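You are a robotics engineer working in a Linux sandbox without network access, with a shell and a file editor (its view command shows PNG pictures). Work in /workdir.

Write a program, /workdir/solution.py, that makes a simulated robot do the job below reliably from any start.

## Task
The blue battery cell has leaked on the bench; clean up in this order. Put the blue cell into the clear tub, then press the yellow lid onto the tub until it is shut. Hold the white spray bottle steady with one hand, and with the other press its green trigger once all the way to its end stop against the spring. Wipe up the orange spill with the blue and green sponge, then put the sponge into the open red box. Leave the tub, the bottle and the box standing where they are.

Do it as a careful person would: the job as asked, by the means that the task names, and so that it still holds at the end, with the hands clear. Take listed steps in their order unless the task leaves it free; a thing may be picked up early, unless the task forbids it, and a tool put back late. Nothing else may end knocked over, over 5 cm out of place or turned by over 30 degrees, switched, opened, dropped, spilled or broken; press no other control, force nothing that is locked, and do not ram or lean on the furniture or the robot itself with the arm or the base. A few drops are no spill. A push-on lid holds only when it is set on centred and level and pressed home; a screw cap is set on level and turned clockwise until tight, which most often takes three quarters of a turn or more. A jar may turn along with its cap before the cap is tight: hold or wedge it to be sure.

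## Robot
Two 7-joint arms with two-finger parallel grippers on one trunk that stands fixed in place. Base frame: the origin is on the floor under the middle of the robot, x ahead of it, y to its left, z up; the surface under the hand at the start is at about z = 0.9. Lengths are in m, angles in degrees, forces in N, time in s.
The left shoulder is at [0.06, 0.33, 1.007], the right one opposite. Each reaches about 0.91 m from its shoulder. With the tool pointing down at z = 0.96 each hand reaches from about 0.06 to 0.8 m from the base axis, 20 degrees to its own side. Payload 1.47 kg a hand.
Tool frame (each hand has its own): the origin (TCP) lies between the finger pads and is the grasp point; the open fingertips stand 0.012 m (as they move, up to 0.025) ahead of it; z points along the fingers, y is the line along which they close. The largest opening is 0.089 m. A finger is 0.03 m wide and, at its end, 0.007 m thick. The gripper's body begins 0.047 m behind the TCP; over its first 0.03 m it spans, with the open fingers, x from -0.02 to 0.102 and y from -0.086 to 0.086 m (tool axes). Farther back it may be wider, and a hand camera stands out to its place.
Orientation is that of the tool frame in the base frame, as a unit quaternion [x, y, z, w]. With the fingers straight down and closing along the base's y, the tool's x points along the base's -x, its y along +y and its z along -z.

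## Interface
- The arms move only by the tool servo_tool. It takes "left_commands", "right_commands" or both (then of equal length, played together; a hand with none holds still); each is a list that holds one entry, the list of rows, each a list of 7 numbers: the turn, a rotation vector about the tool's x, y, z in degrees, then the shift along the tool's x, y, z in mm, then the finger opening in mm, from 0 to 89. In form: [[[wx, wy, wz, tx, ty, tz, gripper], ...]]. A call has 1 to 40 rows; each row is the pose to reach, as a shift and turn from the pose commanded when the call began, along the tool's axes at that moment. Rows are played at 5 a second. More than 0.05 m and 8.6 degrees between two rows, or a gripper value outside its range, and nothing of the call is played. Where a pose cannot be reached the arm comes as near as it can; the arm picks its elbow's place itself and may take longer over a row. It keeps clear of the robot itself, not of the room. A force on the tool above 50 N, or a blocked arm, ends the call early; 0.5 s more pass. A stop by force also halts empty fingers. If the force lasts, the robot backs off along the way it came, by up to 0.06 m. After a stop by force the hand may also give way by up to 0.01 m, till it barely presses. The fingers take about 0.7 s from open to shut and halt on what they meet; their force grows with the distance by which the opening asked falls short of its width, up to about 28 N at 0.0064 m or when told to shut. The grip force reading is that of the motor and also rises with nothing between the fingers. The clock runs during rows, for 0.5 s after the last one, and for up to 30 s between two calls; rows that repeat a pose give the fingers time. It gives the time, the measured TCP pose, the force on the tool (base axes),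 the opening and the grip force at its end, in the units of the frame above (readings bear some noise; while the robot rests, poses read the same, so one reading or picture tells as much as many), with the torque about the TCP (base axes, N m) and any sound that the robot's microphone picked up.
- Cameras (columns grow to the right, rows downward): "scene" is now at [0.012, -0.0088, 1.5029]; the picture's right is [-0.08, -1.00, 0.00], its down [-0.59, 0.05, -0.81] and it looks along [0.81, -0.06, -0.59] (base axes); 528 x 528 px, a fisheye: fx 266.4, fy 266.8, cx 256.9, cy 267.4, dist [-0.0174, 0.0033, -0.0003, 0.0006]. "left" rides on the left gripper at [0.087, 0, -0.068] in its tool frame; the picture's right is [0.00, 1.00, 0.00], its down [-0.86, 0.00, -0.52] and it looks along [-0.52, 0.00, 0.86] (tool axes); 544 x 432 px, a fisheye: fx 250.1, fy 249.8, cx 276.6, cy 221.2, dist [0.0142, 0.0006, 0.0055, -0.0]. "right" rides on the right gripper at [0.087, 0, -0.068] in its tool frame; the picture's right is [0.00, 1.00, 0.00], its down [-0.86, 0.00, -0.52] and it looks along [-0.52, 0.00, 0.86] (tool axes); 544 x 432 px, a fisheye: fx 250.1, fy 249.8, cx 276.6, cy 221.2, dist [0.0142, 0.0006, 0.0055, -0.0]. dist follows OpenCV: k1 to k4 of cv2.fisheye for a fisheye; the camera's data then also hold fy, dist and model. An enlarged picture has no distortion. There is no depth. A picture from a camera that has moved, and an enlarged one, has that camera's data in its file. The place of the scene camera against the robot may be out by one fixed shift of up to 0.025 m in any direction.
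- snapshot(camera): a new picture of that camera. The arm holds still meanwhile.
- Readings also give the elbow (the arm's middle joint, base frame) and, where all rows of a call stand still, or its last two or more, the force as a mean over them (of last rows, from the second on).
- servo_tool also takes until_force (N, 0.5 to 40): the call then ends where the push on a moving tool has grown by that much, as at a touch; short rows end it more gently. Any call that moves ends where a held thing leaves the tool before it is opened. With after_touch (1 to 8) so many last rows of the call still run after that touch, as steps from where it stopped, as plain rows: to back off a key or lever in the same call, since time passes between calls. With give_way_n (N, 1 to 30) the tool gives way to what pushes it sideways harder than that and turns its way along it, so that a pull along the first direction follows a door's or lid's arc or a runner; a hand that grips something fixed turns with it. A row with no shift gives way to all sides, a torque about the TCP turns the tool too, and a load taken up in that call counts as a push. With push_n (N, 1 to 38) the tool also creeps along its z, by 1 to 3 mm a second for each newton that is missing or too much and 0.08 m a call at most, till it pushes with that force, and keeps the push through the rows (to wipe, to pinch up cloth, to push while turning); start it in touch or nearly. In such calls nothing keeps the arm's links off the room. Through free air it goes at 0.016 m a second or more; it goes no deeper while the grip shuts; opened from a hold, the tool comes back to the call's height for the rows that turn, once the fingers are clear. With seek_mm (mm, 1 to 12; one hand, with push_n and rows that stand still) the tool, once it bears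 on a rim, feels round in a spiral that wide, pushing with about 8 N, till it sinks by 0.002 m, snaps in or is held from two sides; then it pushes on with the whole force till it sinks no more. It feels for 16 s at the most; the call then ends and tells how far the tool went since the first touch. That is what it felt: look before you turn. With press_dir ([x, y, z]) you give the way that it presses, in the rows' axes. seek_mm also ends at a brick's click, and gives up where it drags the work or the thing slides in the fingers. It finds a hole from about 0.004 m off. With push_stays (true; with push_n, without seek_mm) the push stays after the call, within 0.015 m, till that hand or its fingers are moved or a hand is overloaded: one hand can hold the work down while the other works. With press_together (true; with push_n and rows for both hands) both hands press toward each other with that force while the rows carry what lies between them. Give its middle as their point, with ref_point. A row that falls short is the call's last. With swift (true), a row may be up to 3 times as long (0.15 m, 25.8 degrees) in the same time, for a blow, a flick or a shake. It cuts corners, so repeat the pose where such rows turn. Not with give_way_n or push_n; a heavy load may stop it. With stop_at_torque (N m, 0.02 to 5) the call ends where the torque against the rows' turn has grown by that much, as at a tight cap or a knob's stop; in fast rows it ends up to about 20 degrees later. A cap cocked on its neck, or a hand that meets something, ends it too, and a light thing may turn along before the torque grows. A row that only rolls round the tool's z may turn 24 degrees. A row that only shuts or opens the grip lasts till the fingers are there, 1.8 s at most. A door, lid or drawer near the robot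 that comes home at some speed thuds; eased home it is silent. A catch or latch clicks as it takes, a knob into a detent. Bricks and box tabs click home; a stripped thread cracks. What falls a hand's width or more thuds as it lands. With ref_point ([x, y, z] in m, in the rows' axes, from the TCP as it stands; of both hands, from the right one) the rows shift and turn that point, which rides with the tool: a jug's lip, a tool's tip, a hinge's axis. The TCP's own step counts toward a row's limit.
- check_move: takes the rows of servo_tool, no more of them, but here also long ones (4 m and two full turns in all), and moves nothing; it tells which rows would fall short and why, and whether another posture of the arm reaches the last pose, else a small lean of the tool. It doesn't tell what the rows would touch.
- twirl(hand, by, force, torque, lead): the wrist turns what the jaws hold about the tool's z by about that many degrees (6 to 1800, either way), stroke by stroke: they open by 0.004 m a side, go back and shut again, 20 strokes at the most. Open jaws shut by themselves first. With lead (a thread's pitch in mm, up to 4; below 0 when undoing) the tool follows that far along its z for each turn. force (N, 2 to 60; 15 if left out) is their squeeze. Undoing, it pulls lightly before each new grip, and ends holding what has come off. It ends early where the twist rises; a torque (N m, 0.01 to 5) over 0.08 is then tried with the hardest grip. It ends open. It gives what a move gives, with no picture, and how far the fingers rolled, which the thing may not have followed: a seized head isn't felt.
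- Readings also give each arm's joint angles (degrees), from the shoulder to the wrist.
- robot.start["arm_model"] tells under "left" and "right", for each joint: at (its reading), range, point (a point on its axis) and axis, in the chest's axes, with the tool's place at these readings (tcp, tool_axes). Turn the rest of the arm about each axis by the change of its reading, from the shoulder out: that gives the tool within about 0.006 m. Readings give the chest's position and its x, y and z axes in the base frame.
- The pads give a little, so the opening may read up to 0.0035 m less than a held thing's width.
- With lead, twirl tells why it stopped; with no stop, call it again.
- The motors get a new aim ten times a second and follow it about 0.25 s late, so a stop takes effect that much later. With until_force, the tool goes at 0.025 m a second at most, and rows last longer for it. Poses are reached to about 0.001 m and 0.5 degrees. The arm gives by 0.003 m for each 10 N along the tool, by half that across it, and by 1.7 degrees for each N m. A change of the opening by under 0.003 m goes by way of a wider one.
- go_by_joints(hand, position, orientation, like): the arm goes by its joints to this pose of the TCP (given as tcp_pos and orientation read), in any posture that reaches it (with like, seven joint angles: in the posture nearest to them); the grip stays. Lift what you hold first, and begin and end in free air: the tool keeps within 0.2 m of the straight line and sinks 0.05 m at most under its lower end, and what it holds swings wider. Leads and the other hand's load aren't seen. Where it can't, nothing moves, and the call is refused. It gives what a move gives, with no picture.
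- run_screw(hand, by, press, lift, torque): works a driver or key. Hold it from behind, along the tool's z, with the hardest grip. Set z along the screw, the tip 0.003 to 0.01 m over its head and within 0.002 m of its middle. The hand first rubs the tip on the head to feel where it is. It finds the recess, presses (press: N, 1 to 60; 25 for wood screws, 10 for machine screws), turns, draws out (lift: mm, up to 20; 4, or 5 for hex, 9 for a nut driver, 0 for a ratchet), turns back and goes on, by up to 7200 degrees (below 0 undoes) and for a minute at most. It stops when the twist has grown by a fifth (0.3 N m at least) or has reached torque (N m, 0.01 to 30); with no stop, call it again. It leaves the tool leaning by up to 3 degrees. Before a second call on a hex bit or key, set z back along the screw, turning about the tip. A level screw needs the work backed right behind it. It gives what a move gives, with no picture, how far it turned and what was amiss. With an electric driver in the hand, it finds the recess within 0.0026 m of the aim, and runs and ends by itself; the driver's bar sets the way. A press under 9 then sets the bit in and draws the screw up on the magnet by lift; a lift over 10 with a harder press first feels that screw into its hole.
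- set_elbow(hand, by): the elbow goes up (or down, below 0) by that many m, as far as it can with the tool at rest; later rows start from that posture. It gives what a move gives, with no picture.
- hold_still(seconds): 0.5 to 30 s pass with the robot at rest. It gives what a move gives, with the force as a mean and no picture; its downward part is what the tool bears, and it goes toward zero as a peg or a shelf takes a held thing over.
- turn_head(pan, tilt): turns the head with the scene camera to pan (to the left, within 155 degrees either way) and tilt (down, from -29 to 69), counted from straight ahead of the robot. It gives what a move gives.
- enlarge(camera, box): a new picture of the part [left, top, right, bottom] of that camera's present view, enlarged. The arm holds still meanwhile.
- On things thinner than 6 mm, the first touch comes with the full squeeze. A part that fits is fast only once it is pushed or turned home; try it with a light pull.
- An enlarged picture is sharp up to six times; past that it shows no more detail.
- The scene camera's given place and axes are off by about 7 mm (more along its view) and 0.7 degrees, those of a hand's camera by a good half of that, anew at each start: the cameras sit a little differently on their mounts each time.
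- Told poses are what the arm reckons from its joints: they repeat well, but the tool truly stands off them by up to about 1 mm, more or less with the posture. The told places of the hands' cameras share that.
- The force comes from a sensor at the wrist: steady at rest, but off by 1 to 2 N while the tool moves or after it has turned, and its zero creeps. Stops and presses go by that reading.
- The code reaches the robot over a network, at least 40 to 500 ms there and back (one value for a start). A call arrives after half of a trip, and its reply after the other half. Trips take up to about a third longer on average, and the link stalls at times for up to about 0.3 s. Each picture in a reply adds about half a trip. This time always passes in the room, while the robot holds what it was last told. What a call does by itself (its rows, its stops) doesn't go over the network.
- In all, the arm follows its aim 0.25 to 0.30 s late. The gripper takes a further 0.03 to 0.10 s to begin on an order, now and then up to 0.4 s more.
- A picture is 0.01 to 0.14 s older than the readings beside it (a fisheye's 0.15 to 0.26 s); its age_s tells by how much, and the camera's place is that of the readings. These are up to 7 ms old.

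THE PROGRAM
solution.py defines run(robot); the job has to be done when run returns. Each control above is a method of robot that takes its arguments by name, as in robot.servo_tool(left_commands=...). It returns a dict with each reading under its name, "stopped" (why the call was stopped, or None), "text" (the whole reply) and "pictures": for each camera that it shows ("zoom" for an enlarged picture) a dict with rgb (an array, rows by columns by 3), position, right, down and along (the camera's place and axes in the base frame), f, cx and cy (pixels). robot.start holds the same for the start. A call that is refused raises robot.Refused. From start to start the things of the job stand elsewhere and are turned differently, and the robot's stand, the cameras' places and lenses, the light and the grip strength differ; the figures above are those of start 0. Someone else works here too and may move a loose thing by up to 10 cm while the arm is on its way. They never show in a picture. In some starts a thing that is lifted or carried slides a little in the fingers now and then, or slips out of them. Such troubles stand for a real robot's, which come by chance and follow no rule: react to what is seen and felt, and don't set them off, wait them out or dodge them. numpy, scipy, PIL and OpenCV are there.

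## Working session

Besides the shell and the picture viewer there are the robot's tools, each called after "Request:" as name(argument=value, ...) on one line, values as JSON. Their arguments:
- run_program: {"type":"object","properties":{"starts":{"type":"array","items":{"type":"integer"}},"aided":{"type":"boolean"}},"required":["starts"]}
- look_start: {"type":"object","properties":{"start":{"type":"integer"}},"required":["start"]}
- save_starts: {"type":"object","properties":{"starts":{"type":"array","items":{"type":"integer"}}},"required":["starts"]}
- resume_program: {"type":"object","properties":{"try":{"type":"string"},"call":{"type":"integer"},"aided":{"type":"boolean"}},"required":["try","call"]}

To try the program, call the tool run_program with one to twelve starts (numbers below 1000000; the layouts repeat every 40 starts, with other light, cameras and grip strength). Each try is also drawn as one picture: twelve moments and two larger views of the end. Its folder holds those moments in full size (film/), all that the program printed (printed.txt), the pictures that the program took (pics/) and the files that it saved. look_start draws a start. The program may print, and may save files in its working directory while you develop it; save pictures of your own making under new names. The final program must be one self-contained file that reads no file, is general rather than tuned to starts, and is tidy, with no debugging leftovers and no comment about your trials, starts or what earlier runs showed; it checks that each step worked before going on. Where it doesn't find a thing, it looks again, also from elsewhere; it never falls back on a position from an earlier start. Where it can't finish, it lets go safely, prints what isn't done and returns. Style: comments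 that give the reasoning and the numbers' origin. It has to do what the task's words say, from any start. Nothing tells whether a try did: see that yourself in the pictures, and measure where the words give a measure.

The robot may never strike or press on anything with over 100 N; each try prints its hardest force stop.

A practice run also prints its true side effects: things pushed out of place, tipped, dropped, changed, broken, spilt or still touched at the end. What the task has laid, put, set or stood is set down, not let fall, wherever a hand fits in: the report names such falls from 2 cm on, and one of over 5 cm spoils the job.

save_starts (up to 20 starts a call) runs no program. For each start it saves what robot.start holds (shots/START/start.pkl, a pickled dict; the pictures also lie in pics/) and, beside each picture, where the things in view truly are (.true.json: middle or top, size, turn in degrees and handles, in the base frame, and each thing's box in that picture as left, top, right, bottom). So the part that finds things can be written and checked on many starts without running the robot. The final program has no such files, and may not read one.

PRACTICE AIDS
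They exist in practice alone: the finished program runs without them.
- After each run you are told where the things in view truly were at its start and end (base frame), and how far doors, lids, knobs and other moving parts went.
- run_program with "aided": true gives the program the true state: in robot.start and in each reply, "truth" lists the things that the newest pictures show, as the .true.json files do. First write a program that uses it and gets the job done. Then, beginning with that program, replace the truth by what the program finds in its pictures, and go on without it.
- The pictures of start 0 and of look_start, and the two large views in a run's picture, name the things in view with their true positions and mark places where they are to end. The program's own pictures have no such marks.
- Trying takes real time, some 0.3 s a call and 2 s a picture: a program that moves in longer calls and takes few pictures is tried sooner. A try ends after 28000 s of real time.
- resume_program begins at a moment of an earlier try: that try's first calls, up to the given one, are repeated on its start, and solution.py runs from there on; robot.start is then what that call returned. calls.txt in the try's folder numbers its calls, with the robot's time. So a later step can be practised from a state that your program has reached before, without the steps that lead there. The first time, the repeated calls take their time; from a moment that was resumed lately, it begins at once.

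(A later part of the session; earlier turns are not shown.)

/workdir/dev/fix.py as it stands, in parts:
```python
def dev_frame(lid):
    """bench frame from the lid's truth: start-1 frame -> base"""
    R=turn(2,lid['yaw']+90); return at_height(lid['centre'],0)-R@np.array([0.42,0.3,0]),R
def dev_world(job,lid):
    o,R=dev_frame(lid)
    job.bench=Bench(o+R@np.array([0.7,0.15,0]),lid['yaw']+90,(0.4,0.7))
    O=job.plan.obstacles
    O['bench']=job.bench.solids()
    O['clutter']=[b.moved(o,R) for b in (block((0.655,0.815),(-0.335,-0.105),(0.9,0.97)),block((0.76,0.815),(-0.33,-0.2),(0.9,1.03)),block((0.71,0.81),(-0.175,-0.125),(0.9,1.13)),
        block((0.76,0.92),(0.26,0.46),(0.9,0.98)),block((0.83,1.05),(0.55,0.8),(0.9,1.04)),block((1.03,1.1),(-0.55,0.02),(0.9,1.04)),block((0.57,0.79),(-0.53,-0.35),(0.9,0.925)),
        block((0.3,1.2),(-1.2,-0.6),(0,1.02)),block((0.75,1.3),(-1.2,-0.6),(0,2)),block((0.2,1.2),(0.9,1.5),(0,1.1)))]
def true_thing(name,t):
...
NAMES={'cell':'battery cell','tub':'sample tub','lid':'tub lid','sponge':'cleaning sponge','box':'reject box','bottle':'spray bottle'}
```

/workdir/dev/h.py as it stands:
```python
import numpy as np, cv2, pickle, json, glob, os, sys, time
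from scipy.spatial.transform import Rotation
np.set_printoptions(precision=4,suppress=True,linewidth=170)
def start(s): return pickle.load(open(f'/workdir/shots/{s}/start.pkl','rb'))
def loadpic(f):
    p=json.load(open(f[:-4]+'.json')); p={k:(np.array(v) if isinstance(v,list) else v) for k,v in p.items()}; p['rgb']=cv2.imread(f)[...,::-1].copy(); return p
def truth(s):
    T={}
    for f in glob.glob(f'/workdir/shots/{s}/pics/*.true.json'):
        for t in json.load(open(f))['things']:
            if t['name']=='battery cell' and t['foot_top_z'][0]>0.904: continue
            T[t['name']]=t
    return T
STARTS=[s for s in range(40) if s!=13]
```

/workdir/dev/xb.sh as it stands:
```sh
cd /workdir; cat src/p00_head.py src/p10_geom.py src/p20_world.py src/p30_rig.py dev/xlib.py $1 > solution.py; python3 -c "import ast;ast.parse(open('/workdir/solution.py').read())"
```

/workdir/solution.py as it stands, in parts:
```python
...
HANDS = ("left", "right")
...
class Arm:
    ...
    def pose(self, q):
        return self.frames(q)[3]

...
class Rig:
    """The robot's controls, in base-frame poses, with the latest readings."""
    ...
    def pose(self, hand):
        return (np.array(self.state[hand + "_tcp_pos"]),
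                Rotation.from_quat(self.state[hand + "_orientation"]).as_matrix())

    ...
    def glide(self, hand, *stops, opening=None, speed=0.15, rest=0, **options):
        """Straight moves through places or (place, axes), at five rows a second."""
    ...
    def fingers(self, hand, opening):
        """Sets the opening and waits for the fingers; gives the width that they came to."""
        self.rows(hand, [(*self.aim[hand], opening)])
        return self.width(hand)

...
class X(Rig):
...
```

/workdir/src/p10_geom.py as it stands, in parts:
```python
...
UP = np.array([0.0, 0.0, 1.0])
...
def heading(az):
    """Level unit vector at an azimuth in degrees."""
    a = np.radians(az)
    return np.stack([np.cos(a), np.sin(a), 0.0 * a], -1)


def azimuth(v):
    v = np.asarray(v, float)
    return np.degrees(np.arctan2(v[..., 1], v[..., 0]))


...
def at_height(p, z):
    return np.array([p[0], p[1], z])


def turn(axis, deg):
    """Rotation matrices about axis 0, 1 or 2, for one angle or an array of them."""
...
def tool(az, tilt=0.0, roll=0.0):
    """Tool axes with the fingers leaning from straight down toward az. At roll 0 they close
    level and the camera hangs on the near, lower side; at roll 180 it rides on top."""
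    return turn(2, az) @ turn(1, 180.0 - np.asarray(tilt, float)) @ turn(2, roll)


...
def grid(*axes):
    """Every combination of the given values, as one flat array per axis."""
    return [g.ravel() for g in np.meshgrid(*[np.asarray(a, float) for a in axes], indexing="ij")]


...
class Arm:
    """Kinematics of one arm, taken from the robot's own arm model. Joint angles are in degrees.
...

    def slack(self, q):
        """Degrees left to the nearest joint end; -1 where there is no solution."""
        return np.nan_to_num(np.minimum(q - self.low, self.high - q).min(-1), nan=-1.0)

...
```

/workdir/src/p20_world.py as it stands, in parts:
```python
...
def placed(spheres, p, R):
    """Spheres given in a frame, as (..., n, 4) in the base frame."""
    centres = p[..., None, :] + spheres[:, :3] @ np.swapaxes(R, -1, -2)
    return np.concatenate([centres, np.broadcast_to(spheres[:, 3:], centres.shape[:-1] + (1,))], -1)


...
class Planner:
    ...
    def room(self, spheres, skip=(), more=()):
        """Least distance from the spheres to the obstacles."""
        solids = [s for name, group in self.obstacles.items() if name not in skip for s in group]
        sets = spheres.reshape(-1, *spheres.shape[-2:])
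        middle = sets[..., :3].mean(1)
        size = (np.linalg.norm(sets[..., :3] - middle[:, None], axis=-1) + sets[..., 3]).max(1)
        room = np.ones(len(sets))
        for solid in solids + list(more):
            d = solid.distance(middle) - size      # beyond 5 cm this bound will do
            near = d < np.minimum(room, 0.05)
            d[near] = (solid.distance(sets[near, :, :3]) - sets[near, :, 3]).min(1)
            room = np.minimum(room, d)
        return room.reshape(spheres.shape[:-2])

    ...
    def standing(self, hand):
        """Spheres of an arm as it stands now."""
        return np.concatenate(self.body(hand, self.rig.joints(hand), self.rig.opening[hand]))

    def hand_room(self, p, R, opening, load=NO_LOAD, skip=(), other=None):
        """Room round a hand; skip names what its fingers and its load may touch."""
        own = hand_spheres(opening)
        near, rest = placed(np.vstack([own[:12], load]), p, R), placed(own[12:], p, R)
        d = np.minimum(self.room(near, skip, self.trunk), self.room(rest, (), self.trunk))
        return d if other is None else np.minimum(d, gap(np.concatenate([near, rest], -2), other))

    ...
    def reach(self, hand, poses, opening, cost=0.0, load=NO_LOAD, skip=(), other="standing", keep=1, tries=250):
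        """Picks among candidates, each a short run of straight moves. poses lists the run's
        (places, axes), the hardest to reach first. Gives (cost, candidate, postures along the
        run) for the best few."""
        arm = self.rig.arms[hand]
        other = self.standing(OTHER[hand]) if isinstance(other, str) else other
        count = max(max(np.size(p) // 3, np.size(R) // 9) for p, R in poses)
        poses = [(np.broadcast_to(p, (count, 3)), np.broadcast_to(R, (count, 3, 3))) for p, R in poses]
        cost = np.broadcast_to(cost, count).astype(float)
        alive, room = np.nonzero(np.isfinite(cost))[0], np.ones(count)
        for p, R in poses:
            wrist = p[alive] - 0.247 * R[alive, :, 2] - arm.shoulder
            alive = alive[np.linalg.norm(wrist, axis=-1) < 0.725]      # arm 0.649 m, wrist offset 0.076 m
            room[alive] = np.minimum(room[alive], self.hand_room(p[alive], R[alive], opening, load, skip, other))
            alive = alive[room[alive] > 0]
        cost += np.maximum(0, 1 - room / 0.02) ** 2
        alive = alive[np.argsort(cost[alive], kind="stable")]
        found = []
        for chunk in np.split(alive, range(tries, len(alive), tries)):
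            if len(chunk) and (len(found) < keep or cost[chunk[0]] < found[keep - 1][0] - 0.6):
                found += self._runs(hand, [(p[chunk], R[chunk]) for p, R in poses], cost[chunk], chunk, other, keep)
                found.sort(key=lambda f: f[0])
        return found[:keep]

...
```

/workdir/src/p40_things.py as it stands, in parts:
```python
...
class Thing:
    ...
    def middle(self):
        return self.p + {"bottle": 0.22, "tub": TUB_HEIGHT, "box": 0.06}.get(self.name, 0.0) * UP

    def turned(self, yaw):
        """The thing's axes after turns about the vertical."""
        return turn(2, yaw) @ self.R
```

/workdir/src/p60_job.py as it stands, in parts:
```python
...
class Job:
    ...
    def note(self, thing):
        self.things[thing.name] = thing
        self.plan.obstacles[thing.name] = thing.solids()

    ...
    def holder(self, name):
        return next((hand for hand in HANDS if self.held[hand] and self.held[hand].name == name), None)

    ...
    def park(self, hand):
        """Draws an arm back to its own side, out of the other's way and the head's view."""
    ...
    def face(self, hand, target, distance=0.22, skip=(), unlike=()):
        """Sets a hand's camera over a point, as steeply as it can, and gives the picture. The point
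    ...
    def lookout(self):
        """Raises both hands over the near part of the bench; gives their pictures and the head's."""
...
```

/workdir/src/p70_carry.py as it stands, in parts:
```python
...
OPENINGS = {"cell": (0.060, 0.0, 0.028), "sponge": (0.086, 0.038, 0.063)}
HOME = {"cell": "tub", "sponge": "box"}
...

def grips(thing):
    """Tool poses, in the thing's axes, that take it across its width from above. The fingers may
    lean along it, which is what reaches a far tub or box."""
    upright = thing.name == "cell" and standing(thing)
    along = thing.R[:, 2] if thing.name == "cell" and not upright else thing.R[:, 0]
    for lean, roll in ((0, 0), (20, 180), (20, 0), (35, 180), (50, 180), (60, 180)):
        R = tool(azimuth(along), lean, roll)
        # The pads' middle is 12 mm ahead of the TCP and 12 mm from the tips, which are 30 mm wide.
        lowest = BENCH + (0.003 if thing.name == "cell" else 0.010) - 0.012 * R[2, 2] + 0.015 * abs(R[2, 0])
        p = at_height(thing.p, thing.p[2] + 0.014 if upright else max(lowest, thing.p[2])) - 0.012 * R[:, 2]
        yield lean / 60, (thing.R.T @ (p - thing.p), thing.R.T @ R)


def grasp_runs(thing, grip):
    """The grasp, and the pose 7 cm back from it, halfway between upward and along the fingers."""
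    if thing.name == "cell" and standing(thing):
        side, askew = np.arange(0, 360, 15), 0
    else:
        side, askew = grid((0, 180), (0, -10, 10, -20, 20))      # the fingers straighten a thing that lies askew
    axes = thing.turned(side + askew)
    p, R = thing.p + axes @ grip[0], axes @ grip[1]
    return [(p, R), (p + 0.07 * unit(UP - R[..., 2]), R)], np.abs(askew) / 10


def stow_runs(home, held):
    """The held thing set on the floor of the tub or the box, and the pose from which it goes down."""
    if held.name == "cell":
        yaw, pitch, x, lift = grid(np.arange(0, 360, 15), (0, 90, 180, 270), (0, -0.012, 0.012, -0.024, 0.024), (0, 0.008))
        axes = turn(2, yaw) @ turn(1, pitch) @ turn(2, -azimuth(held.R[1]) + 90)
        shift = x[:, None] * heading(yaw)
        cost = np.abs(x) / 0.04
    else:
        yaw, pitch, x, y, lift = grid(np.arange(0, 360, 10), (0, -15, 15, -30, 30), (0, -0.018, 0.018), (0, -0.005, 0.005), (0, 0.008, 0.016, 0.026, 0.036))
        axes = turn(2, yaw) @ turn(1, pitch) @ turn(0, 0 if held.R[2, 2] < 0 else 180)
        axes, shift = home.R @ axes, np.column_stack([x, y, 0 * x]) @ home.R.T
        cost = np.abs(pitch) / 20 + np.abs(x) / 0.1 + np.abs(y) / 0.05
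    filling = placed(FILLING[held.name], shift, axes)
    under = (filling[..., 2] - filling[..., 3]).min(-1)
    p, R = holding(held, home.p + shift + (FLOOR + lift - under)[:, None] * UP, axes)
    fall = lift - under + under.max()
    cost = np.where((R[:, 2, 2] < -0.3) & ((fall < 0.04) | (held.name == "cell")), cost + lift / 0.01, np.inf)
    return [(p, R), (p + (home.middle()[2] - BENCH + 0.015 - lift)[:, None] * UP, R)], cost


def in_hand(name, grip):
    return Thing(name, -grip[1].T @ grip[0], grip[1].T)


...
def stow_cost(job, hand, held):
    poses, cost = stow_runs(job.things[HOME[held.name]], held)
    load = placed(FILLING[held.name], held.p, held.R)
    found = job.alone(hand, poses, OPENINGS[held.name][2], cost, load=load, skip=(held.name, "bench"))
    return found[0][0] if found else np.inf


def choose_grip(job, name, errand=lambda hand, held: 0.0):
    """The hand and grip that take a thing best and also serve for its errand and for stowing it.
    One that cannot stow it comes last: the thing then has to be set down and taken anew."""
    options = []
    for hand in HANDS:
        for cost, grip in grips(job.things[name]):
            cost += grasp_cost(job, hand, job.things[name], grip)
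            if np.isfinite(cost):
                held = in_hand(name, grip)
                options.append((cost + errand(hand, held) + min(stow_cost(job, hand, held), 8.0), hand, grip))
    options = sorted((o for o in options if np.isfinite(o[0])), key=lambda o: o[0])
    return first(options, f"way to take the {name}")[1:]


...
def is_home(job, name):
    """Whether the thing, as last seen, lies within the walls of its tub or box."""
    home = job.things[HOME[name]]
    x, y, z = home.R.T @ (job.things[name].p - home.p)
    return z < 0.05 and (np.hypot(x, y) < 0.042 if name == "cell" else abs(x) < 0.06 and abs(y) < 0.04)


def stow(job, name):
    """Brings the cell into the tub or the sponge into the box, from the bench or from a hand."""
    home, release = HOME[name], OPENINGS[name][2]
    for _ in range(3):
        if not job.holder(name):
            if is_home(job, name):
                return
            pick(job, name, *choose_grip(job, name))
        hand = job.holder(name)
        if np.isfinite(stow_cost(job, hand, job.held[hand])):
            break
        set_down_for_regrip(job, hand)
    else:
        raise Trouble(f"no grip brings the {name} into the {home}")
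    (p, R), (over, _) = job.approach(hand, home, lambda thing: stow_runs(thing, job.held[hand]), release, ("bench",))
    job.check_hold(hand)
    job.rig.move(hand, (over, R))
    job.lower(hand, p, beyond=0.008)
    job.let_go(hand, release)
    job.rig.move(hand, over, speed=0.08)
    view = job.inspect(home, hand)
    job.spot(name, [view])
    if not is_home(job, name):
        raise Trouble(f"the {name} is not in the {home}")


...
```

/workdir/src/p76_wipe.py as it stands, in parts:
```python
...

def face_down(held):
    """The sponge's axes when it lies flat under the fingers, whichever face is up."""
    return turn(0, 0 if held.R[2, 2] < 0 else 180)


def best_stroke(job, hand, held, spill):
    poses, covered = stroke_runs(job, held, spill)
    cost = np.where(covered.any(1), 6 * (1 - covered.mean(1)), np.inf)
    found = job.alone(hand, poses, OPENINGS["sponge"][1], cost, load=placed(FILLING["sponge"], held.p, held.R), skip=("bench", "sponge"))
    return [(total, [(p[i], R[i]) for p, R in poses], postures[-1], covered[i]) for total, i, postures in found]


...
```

```bash
cd /workdir && python3 - <<'E'
s=open('src/p70_carry.py').read()
a=s.index('def grips'); b=s.index('def grasp_runs')
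s=s[:a]+'''def grips(thing):
    """Costs and tool poses, in the thing's axes, that take it across its width from above. Leaning
    fingers reach a far tub. A sponge taken by one end can be hung into a far box."""
    upright = thing.name == "cell" and standing(thing)
    along = heading(azimuth(thing.R[:, 2] if thing.name == "cell" and not upright else thing.R[:, 0]))
    kinds = [(0, 0, 0), (20, 180, 0), (35, 180, 0), (50, 180, 0)]
    if thing.name == "sponge":
        kinds += [(20, 0, 0.03), (35, 0, 0.03), (35, 180, 0.03), (55, 180, 0.03)]
    for lean, roll, back in kinds:
        R = tool(azimuth(along), lean, roll)
        # The pads' middle is 12 mm ahead of the TCP and 12 mm from the tips, which are 30 mm wide.
        lowest = BENCH + (0.003 if thing.name == "cell" else 0.009) - 0.012 * R[2, 2] + 0.015 * abs(R[2, 0])
        pads = at_height(thing.p - back * along, thing.p[2] + 0.014 if upright else max(lowest, thing.p[2]))
        yield lean / 60 + 20 * back, (thing.R.T @ (pads - 0.012 * R[:, 2] - thing.p), thing.R.T @ R)


'''+s[b:]
a=s.index('def stow_runs'); b=s.index('def in_hand')
s=s[:a]+'''def on_floor(held, R, shift, gap):
    """TCP places, from the foot of the tub or box, that leave the held thing that gap over its floor."""
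    filling = placed(FILLING[held.name], -R @ held.p, R @ held.R)
    filling[..., :3] += (R @ held.p)[:, None]
    return shift - R @ held.p + (FLOOR + gap - (filling[..., 2] - filling[..., 3]).min(-1))[:, None] * UP


def cell_spots(held):
    """The cell standing or lying in the tub: tool places and axes, gaps and costs."""
    yaw, pitch, x, gap = grid(np.arange(0, 360, 15), (0, 90, 180, 270), (0, -0.012, 0.012, -0.024, 0.024), (0, 0.008))
    R = turn(2, yaw) @ turn(1, pitch) @ turn(2, 90 - azimuth(held.R[1])) @ held.R.T
    cost = np.where(R[:, 2, 2] < -0.3, np.abs(x) / 0.04 + gap / 0.008, np.inf)
    return on_floor(held, R, x[:, None] * heading(yaw), gap), R, gap, cost


def sponge_spots(job, hand, held):
    """The same for the sponge, in the box's axes. Room is short between the walls, the open lid
    and the end of the arm's reach, so random poses are bred for low height and wide margins."""
    box, arm, random = job.things["box"], job.rig.arms[hand], job.plan.random
    load = placed(FILLING["sponge"], held.p, held.R)
    # Azimuth, tilt and roll of the tool, place of the sponge, gap under it.
    low, high = np.array([(-180, 180), (0, 80), (-360, 360), (-0.045, 0.045), (-0.025, 0.025), (0, 0.016)]).T
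    genes = random.uniform(low, high, (12000, 6))
    flat = turn(2, random.choice((0, 180), 600)) @ face_down(held) @ held.R.T
    genes[:600, :3] = Rotation.from_matrix(flat).as_euler("ZYZ", degrees=True) * (1, -1, 1) + (0, 180, 0)
    genes[:600, 3:5] *= 0.2
    for step in (0.08, 0.05, 0.03, 0.015, 0.0):
        R = tool(*genes[:, :3].T)
        p = on_floor(held, R, genes[:, 3:6] * (1, 1, 0), genes[:, 5])
        world = box.p + p @ box.R.T, box.R @ R
        margin = arm.spare_reach(*world)
        for rise in (0, 0.04):
            some = margin > -0.02
            margin[some] = np.minimum(margin[some], job.plan.hand_room(world[0][some] + rise * UP, world[1][some], OPENINGS["sponge"][2], load, ("bench", "sponge")))
        cost = 80 * (p + R @ held.p)[:, 2] + 50 * genes[:, 5] + 500 * np.maximum(0, 0.010 - margin)
        best = np.argsort(cost)[:200]
        children = genes[random.choice(best, 1500)] + step * np.minimum(high - low, 200) * random.normal(size=(1500, 6))
        result = p[best], R[best], genes[best, 5], np.where(margin[best] > 0.003, cost[best] - 1.5, np.inf)
        genes = np.vstack([genes[best], np.clip(children, low - (90, 0, 90, 0, 0, 0), high + (90, 0, 90, 0, 0, 0))])
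    return result


def face_down(held):
    """The sponge's axes when it lies flat under the fingers, whichever face is up."""
    return turn(0, 0 if held.R[2, 2] < 0 else 180)


def stow_runs(job, hand, held):
    """For a place of the tub or box: the poses that set the held thing in, and those over its rim."""
    p, R, gap, cost = cell_spots(held) if held.name == "cell" else sponge_spots(job, hand, held)

    def runs(home):
        low, axes = home.p + p @ home.R.T, home.R @ R
        return [(low, axes), (low + (home.middle()[2] - BENCH + 0.012 - gap)[:, None] * UP, axes)], cost
    return runs


'''+s[b:]
s=s.replace('''    filling = placed(FILLING[held.name], -R @ held.p, R @ held.R)
    filling[..., :3] += (R @ held.p)[:, None]
''','''    filling = placed(FILLING[held.name], 0 * shift, R @ held.R)
''')
s=s.replace("poses, cost = stow_runs(job.things[HOME[held.name]], held)","poses, cost = stow_runs(job, hand, held)(job.things[HOME[held.name]])")
s=s.replace("lambda thing: stow_runs(thing, job.held[hand])","stow_runs(job, hand, job.held[hand])")
s=s.replace("min(stow_cost(job, hand, held), 8.0)","min(stow_cost(job, hand, held), 12.0)")
open('src/p70_carry.py','w').write(s)
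s=open('src/p76_wipe.py').read()
a=s.index('def face_down'); b=s.index('def best_stroke')
s=s[:a]+s[b:]
open('src/p76_wipe.py','w').write(s)
s=open('src/p10_geom.py').read()
s=s.replace('''    def slack(self, q):''','''    def spare_reach(self, p, R):
        """How much farther the wrist could go, with joint 7 turned to the best, before the arm is nearly straight."""
        line = p - self.wrist[2] * R[..., 2] - self.shoulder
        along = (line * R[..., 2]).sum(-1)
        beside = np.linalg.norm(np.cross(line, R[..., 2]), axis=-1) - abs(self.wrist[0])
        return np.linalg.norm(self.upper) + np.linalg.norm(self.fore) - 0.007 - np.hypot(along, beside)

    def slack(self, q):''')
open('src/p10_geom.py','w').write(s)
s=open('src/p20_world.py').read()
s=s.replace('''            wrist = p[alive] - 0.247 * R[alive, :, 2] - arm.shoulder
            alive = alive[np.linalg.norm(wrist, axis=-1) < 0.725]      # arm 0.649 m, wrist offset 0.076 m
''','''            alive = alive[arm.spare_reach(p[alive], R[alive]) > -0.005]
''')
s=s.replace('''        sets = spheres.reshape(-1, *spheres.shape[-2:])
''','''        sets = spheres.reshape(-1, *spheres.shape[-2:])
''')
open('src/p20_world.py','w').write(s)
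E
cd dev; python3 - <<'E'
from mock import *
a=Arm(start(1)['arm_model']['left'],np.array([0,0,1.007])); print(a.wrist,a.upper,a.fore)
E
(python3 mock.py $(seq 0 12) $(seq 14 19) > a.txt 2>&1 &  python3 mock.py $(seq 20 39) > b.txt 2>&1; wait); cat a.txt b.txt
```

```text
[-0.0759  0.0002  0.2468] [0.0525 0.     0.293 ] [-0.0774 -0.      0.3425]
0 4 [shut_the_tub: there is no way to pinch the lid] [spray: the two hands cannot both reach the bottle] [wipe: there is no way to take the sponge] [box_the_sponge: there is no way to take the sponge] deg 751 rows 38  3s
/workdir/src/p70_carry.py:107: UserWarning: Gimbal lock detected. Setting third angle to zero since it is not possible to uniquely determine all angles.
  poses, cost = stow_runs(job, hand, held)(job.things[HOME[held.name]])
1 5 16 8 14 3 deg 2537 rows 312  28s
2 5 18 7 10 2 deg 2740 rows 315  34s
3 6 15 10 9 3 deg 2579 rows 307  17s
4 5 14 10 10 3 deg 3232 rows 320  22s
5 5 15 7 11 3 deg 2843 rows 315 {'short:survey'} 29s
6 5 16 [spray: the two hands cannot both reach the bottle] 11 3 deg 1991 rows 208  17s
7 4 14 6 9 3 deg 2463 rows 315 {'short:survey'} 27s
8 5 15 10 [wipe: there is no way to take the sponge] [box_the_sponge: there is no way to take the sponge] deg 2247 rows 244  13s
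9 5 16 9 12 3 deg 2723 rows 341  28s
10 6 17 7 10 3 deg 2617 rows 342  47s
11 4 16 7 11 3 deg 2459 rows 342  28s
12 5 16 7 10 3 deg 2385 rows 353  34s
14 5 17 8 11 3 deg 2139 rows 346  17s
15 6 16 8 9 3 deg 2441 rows 342  33s
16 5 15 10 16 3 deg 2777 rows 338  36s
17 4 16 7 14 [box_the_sponge: the sponge is not in the box] deg 2688 rows 317  20s
18 5 16 8 7 3 deg 2457 rows 312  21s
19 5 15 9 13 3 deg 3097 rows 322  32s
/workdir/src/p70_carry.py:107: UserWarning: Gimbal lock detected. Setting third angle to zero since it is not possible to uniquely determine all angles.
  poses, cost = stow_runs(job, hand, held)(job.things[HOME[held.name]])
20 5 16 10 11 3 deg 2666 rows 327  30s
21 6 [shut_the_tub: there is no way to pinch the lid] 10 14 3 deg 2227 rows 233  24s
22 6 18 8 13 3 deg 2649 rows 347  21s
23 5 17 9 9 2 deg 2388 rows 322  41s
24 5 15 8 9 3 deg 2621 rows 313  31s
25 5 15 7 11 [box_the_sponge: the sponge is not in the box] deg 2403 rows 338  24s
26 5 16 6 9 4 deg 2239 rows 310  34s
27 6 17 8 11 3 deg 2691 rows 320  24s
28 5 16 8 [wipe: there is no way to take the sponge] [box_the_sponge: there is no way to take the sponge] deg 2399 rows 249  19s
29 5 15 8 13 9 deg 2767 rows 385  38s
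30 5 15 8 9 3 deg 2475 rows 319 {'short:survey'} 37s
31 5 16 [spray: no clear way for the left arm] [wipe: there is no way to take the sponge] [box_the_sponge: there is no way to take the sponge] deg 2410 rows 235  13s
32 6 15 7 14 [box_the_sponge: the sponge is not in the box] deg 2772 rows 346  28s
33 5 17 9 13 [box_the_sponge: the sponge is not in the box] deg 2930 rows 339  23s
34 7 21 8 8 4 deg 3111 rows 316  45s
35 5 13 9 9 3 deg 2357 rows 324  26s
36 6 15 10 12 [box_the_sponge: the sponge is not in the box] deg 2619 rows 338  24s
37 5 15 9 12 4 deg 2561 rows 314  20s
38 5 15 7 9 [box_the_sponge: the sponge is not in the box] deg 2390 rows 309  33s
39 5 14 9 10 3 deg 2660 rows 337  25s
```

```bash
cd /workdir
python3 - <<'E'
s=open('src/p70_carry.py').read()
s=s.replace('''    flat = turn(2, random.choice((0, 180), 600)) @ face_down(held) @ held.R.T
    genes[:600, :3] = Rotation.from_matrix(flat).as_euler("ZYZ", degrees=True) * (1, -1, 1) + (0, 180, 0)
''','''    flat = turn(2, random.choice((0, 180), 600)) @ turn(1, random.normal(0, 3, 600)) @ face_down(held) @ held.R.T
    genes[:600, :3] = Rotation.from_matrix(flat).as_euler("ZYZ", degrees=True) * (1, -1, 1) + (0, 180, 0)
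''')
s=s.replace("return z < 0.05 and","return z < 0.062 and")
open('src/p70_carry.py','w').write(s)
E
cat > dev/aid.py <<'E'
import pickle,time,traceback
np.set_printoptions(precision=4,suppress=True,linewidth=200)
LOG=open('log.txt','w'); SHOTS=[]; TRUTH={}; STATE={'n':0,'step':'start','bias':np.zeros(3)}
def log(*a): print(*a,file=LOG,flush=True)
def upd(r):
    for t in r.get('truth') or []:
        if t['name']=='battery cell' and 0.9045<t['foot_top_z'][0]<0.912 and np.linalg.norm(np.array(t['centre'][:2])-STATE.get('tray',np.array(t['centre'][:2])))<0.13: continue
        o=TRUTH.get(t['name'])
        if o and (np.linalg.norm(np.array(o['centre'])-t['centre'])>0.0015 or o.get('now')!=t.get('now')): log('      moved',t['name'],o['centre'],'->',t['centre'],'tilt',t.get('tilt'),'yaw',t.get('yaw'),t.get('now',''))
        TRUTH[t['name']]=t
_call=Rig.call
def call(s,name,**a):
    t0=s.state['t']; r=_call(s,name,**a); STATE['n']+=1
    h=a.get('hand') or ('left' if 'left_commands' in a else 'right' if 'right_commands' in a else None)
    if h and h+'_tcp_pos' in r:
        extra=[l for l in r['text'].split('\n') if not l.startswith(('t:','left_','right_','chest','head','left joints','right joints','stopped in'))]
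        dq=np.abs(np.array(r[h+'_joint angles'])-a['like']).max().round() if 'like' in a else ''
        log(STATE['n'],name[:5],h[0],r['t'],r[h+'_tcp_pos'],'F',r[h+'_force'],'w',r[h+'_grip_width'],r[h+'_finger_force'],dq,(r['stopped'] or '')[:120],*extra)
    else: log(STATE['n'],name,a)
    upd(r); return r
Rig.call=call
class Eyes:
    def __init__(s,rig): s.rig=rig
    def view(s,cam):
        r=s.rig.call('snapshot',camera=cam); pic=r['pictures'][cam]; job=STATE['job']
        SHOTS.append(dict(n=STATE['n'],cam=cam,step=STATE['step'],by=[f.name for f in traceback.extract_stack()[-5:-1]],truth=dict(TRUTH),seen=[t['name'] for t in r['truth']],
            state={k:v for k,v in s.rig.state.items() if k not in('pictures','truth','text')},held={h:(v.name,v.p,v.R) for h,v in job.held.items() if v}))
        pickle.dump(SHOTS,open('shots.pkl','wb')); return pic
def locate(name,views,job):
    t=true_thing(name,TRUTH[NAMES[name]]); o=job.things.get(name)
    if name=='sponge' and o is not None and t.R[:,0]@o.R[:,0]<0: t.R=t.turned(180)
    if name=='tub' and job.holder('lid'): t.p=t.p+STATE['bias']
    return t
def find_spill(views,job):
    p=views[0]; c=STATE['spill']; X,Y=np.meshgrid(np.arange(-.09,.09,.004),np.arange(-.09,.09,.004)); P=c+np.stack([X.ravel(),Y.ravel(),0*X.ravel()],1)
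    d=P-p['position']; x=d@p['right'];y=d@p['down'];z=d@p['along']; r=np.hypot(x,y)+1e-12; th=np.arctan2(r,z); k=p['dist']; t2=th*th
    s=th*(1+t2*(k[0]+t2*(k[1]+t2*(k[2]+t2*k[3]))))/r; uv=np.clip(np.round(np.column_stack([p['cx']+p['f']*x*s,p['cy']+p['fy']*y*s])).astype(int),0,[543,431])
    hsv=cv2.cvtColor(p['rgb'],cv2.COLOR_RGB2HSV)[uv[:,1],uv[:,0]].astype(int)
    m=(hsv[:,0]>9)&(hsv[:,0]<23)&(hsv[:,1]>60)&(hsv[:,2]>110); log('      spill points',m.sum()); return P[m] if m.sum()>1 else P[:0]
def run(robot):
    global PULL,BEYOND
    job=Job(robot); STATE['job']=job; rig=job.rig; upd(robot.start)
    rig.call('turn_head',pan=0,tilt=45); job.lookout(); job.eyes.view('scene')
    lid=TRUTH['tub lid']; o,R=dev_frame(lid); STATE['tray']=(o+R@[0.835,0.36,0])[:2]; STATE['spill']=at_height(o+R@[0.517,0,0],0.9)
    dev_world(job,lid)
    for k in NAMES: job.note(locate(k,None,job))
    job.spill=STATE['spill'][None]
    for h in HANDS:
        job.rest.get(h) or None
    c=np.mean([t.p for t in job.things.values()],0); f=heading(azimuth(c)); s=np.cross(UP,f)
    for h,side in (('left',1),('right',-1)): job.face(h,at_height(c+0.12*f+side*0.25*s,0.9),0.45)
    job.park('right'); rig.call('turn_head',pan=float(azimuth(c)),tilt=45); job.eyes.view('scene')
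    k=int(round(job.things['cell'].p[0]*1000+job.things['tub'].p[1]*1000))
    STATE['bias']=VARIANT(k)
    for step in STEPS:
        STATE['step']=step.__name__; log('==',step.__name__)
        try: step(job); print(step.__name__,'ok',rig.state['t'])
        except Exception as e:
            print(step.__name__,repr(e)[:150]); log(traceback.format_exc())
            for h in HANDS:
                try:
                    if job.held[h] and job.held[h].name!='sponge': rig.fingers(h,0.04); job.held[h]=None
                    p=rig.pose(h)[0]
                    if p[2]<1.1: rig.glide(h,p+0.07*UP)
                except Trouble: pass
        try:
            for h in HANDS: job.park(h) if not job.held[h] else None
            job.eyes.view('scene')
            for n in NAMES:
                if not job.holder(n): job.note(locate(n,None,job))
        except Trouble as e: print('park',e)
def VARIANT(k):
    global PULL
    b=np.array([[0,0,0],[0,0.002,0],[0,-0.004,0],[0.003,0,0],[-0.003,0,0],[0.002,0.003,0]][k%6]); PULL=[0,0.002][k//6%2]
    print('bias',b,'pull',PULL); return b
STEPS=[tub_the_cell,shut_the_tub,spray,wipe,box_the_sponge]
E
sed -i '/for h in HANDS:$/{N;/job.rest.get/d}' dev/aid.py
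cat > dev/ab.sh <<'E'
cd /workdir; cat $(ls src/p*.py | grep -v 'p5\|p9') dev/fix.py dev/aid.py $1 > solution.py; python3 -c "import ast;ast.parse(open('/workdir/solution.py').read())"
E
sh dev/ab.sh; grep -n "job.rest" solution.py; grep -c . solution.py
```

```text
1121
```

```bash
cd /workdir && ls && ls src dev && wc -l src/* dev/*.py
```

```text
dev
pics
runs
shots
solution.py
src
start0
dev:
a.txt
ab.sh
aid.py
b.txt
e1.py
e2.py
e3.py
e4.py
e5.py
fix.py
h.py
k0.py
k1.py
lib0.py
m.png
m2.png
mock.py
mont.py
o1.py
o2.py
out.sh
spills.pkl
spills.py
t.py
t3.py
t5.py
tab.py
xb.sh
xlib.py

src:
p00_head.py
p10_geom.py
p20_world.py
p30_rig.py
p40_things.py
p45_bench.py
p60_job.py
p70_carry.py
p72_lid.py
p74_spray.py
p76_wipe.py
   13 src/p00_head.py
  146 src/p10_geom.py
  247 src/p20_world.py
   85 src/p30_rig.py
   64 src/p40_things.py
   26 src/p45_bench.py
  159 src/p60_job.py
  202 src/p70_carry.py
  148 src/p72_lid.py
   90 src/p74_spray.py
   67 src/p76_wipe.py
   74 dev/aid.py
   25 dev/e1.py
   18 dev/e2.py
   47 dev/e3.py
   22 dev/e4.py
   61 dev/e5.py
   21 dev/fix.py
   14 dev/h.py
   11 dev/k0.py
   19 dev/k1.py
   54 dev/lib0.py
   52 dev/mock.py
   14 dev/mont.py
   14 dev/o1.py
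   19 dev/o2.py
   17 dev/spills.py
   32 dev/t.py
    8 dev/t3.py
    8 dev/t5.py
   15 dev/tab.py
   45 dev/xlib.py
 1837 total
```

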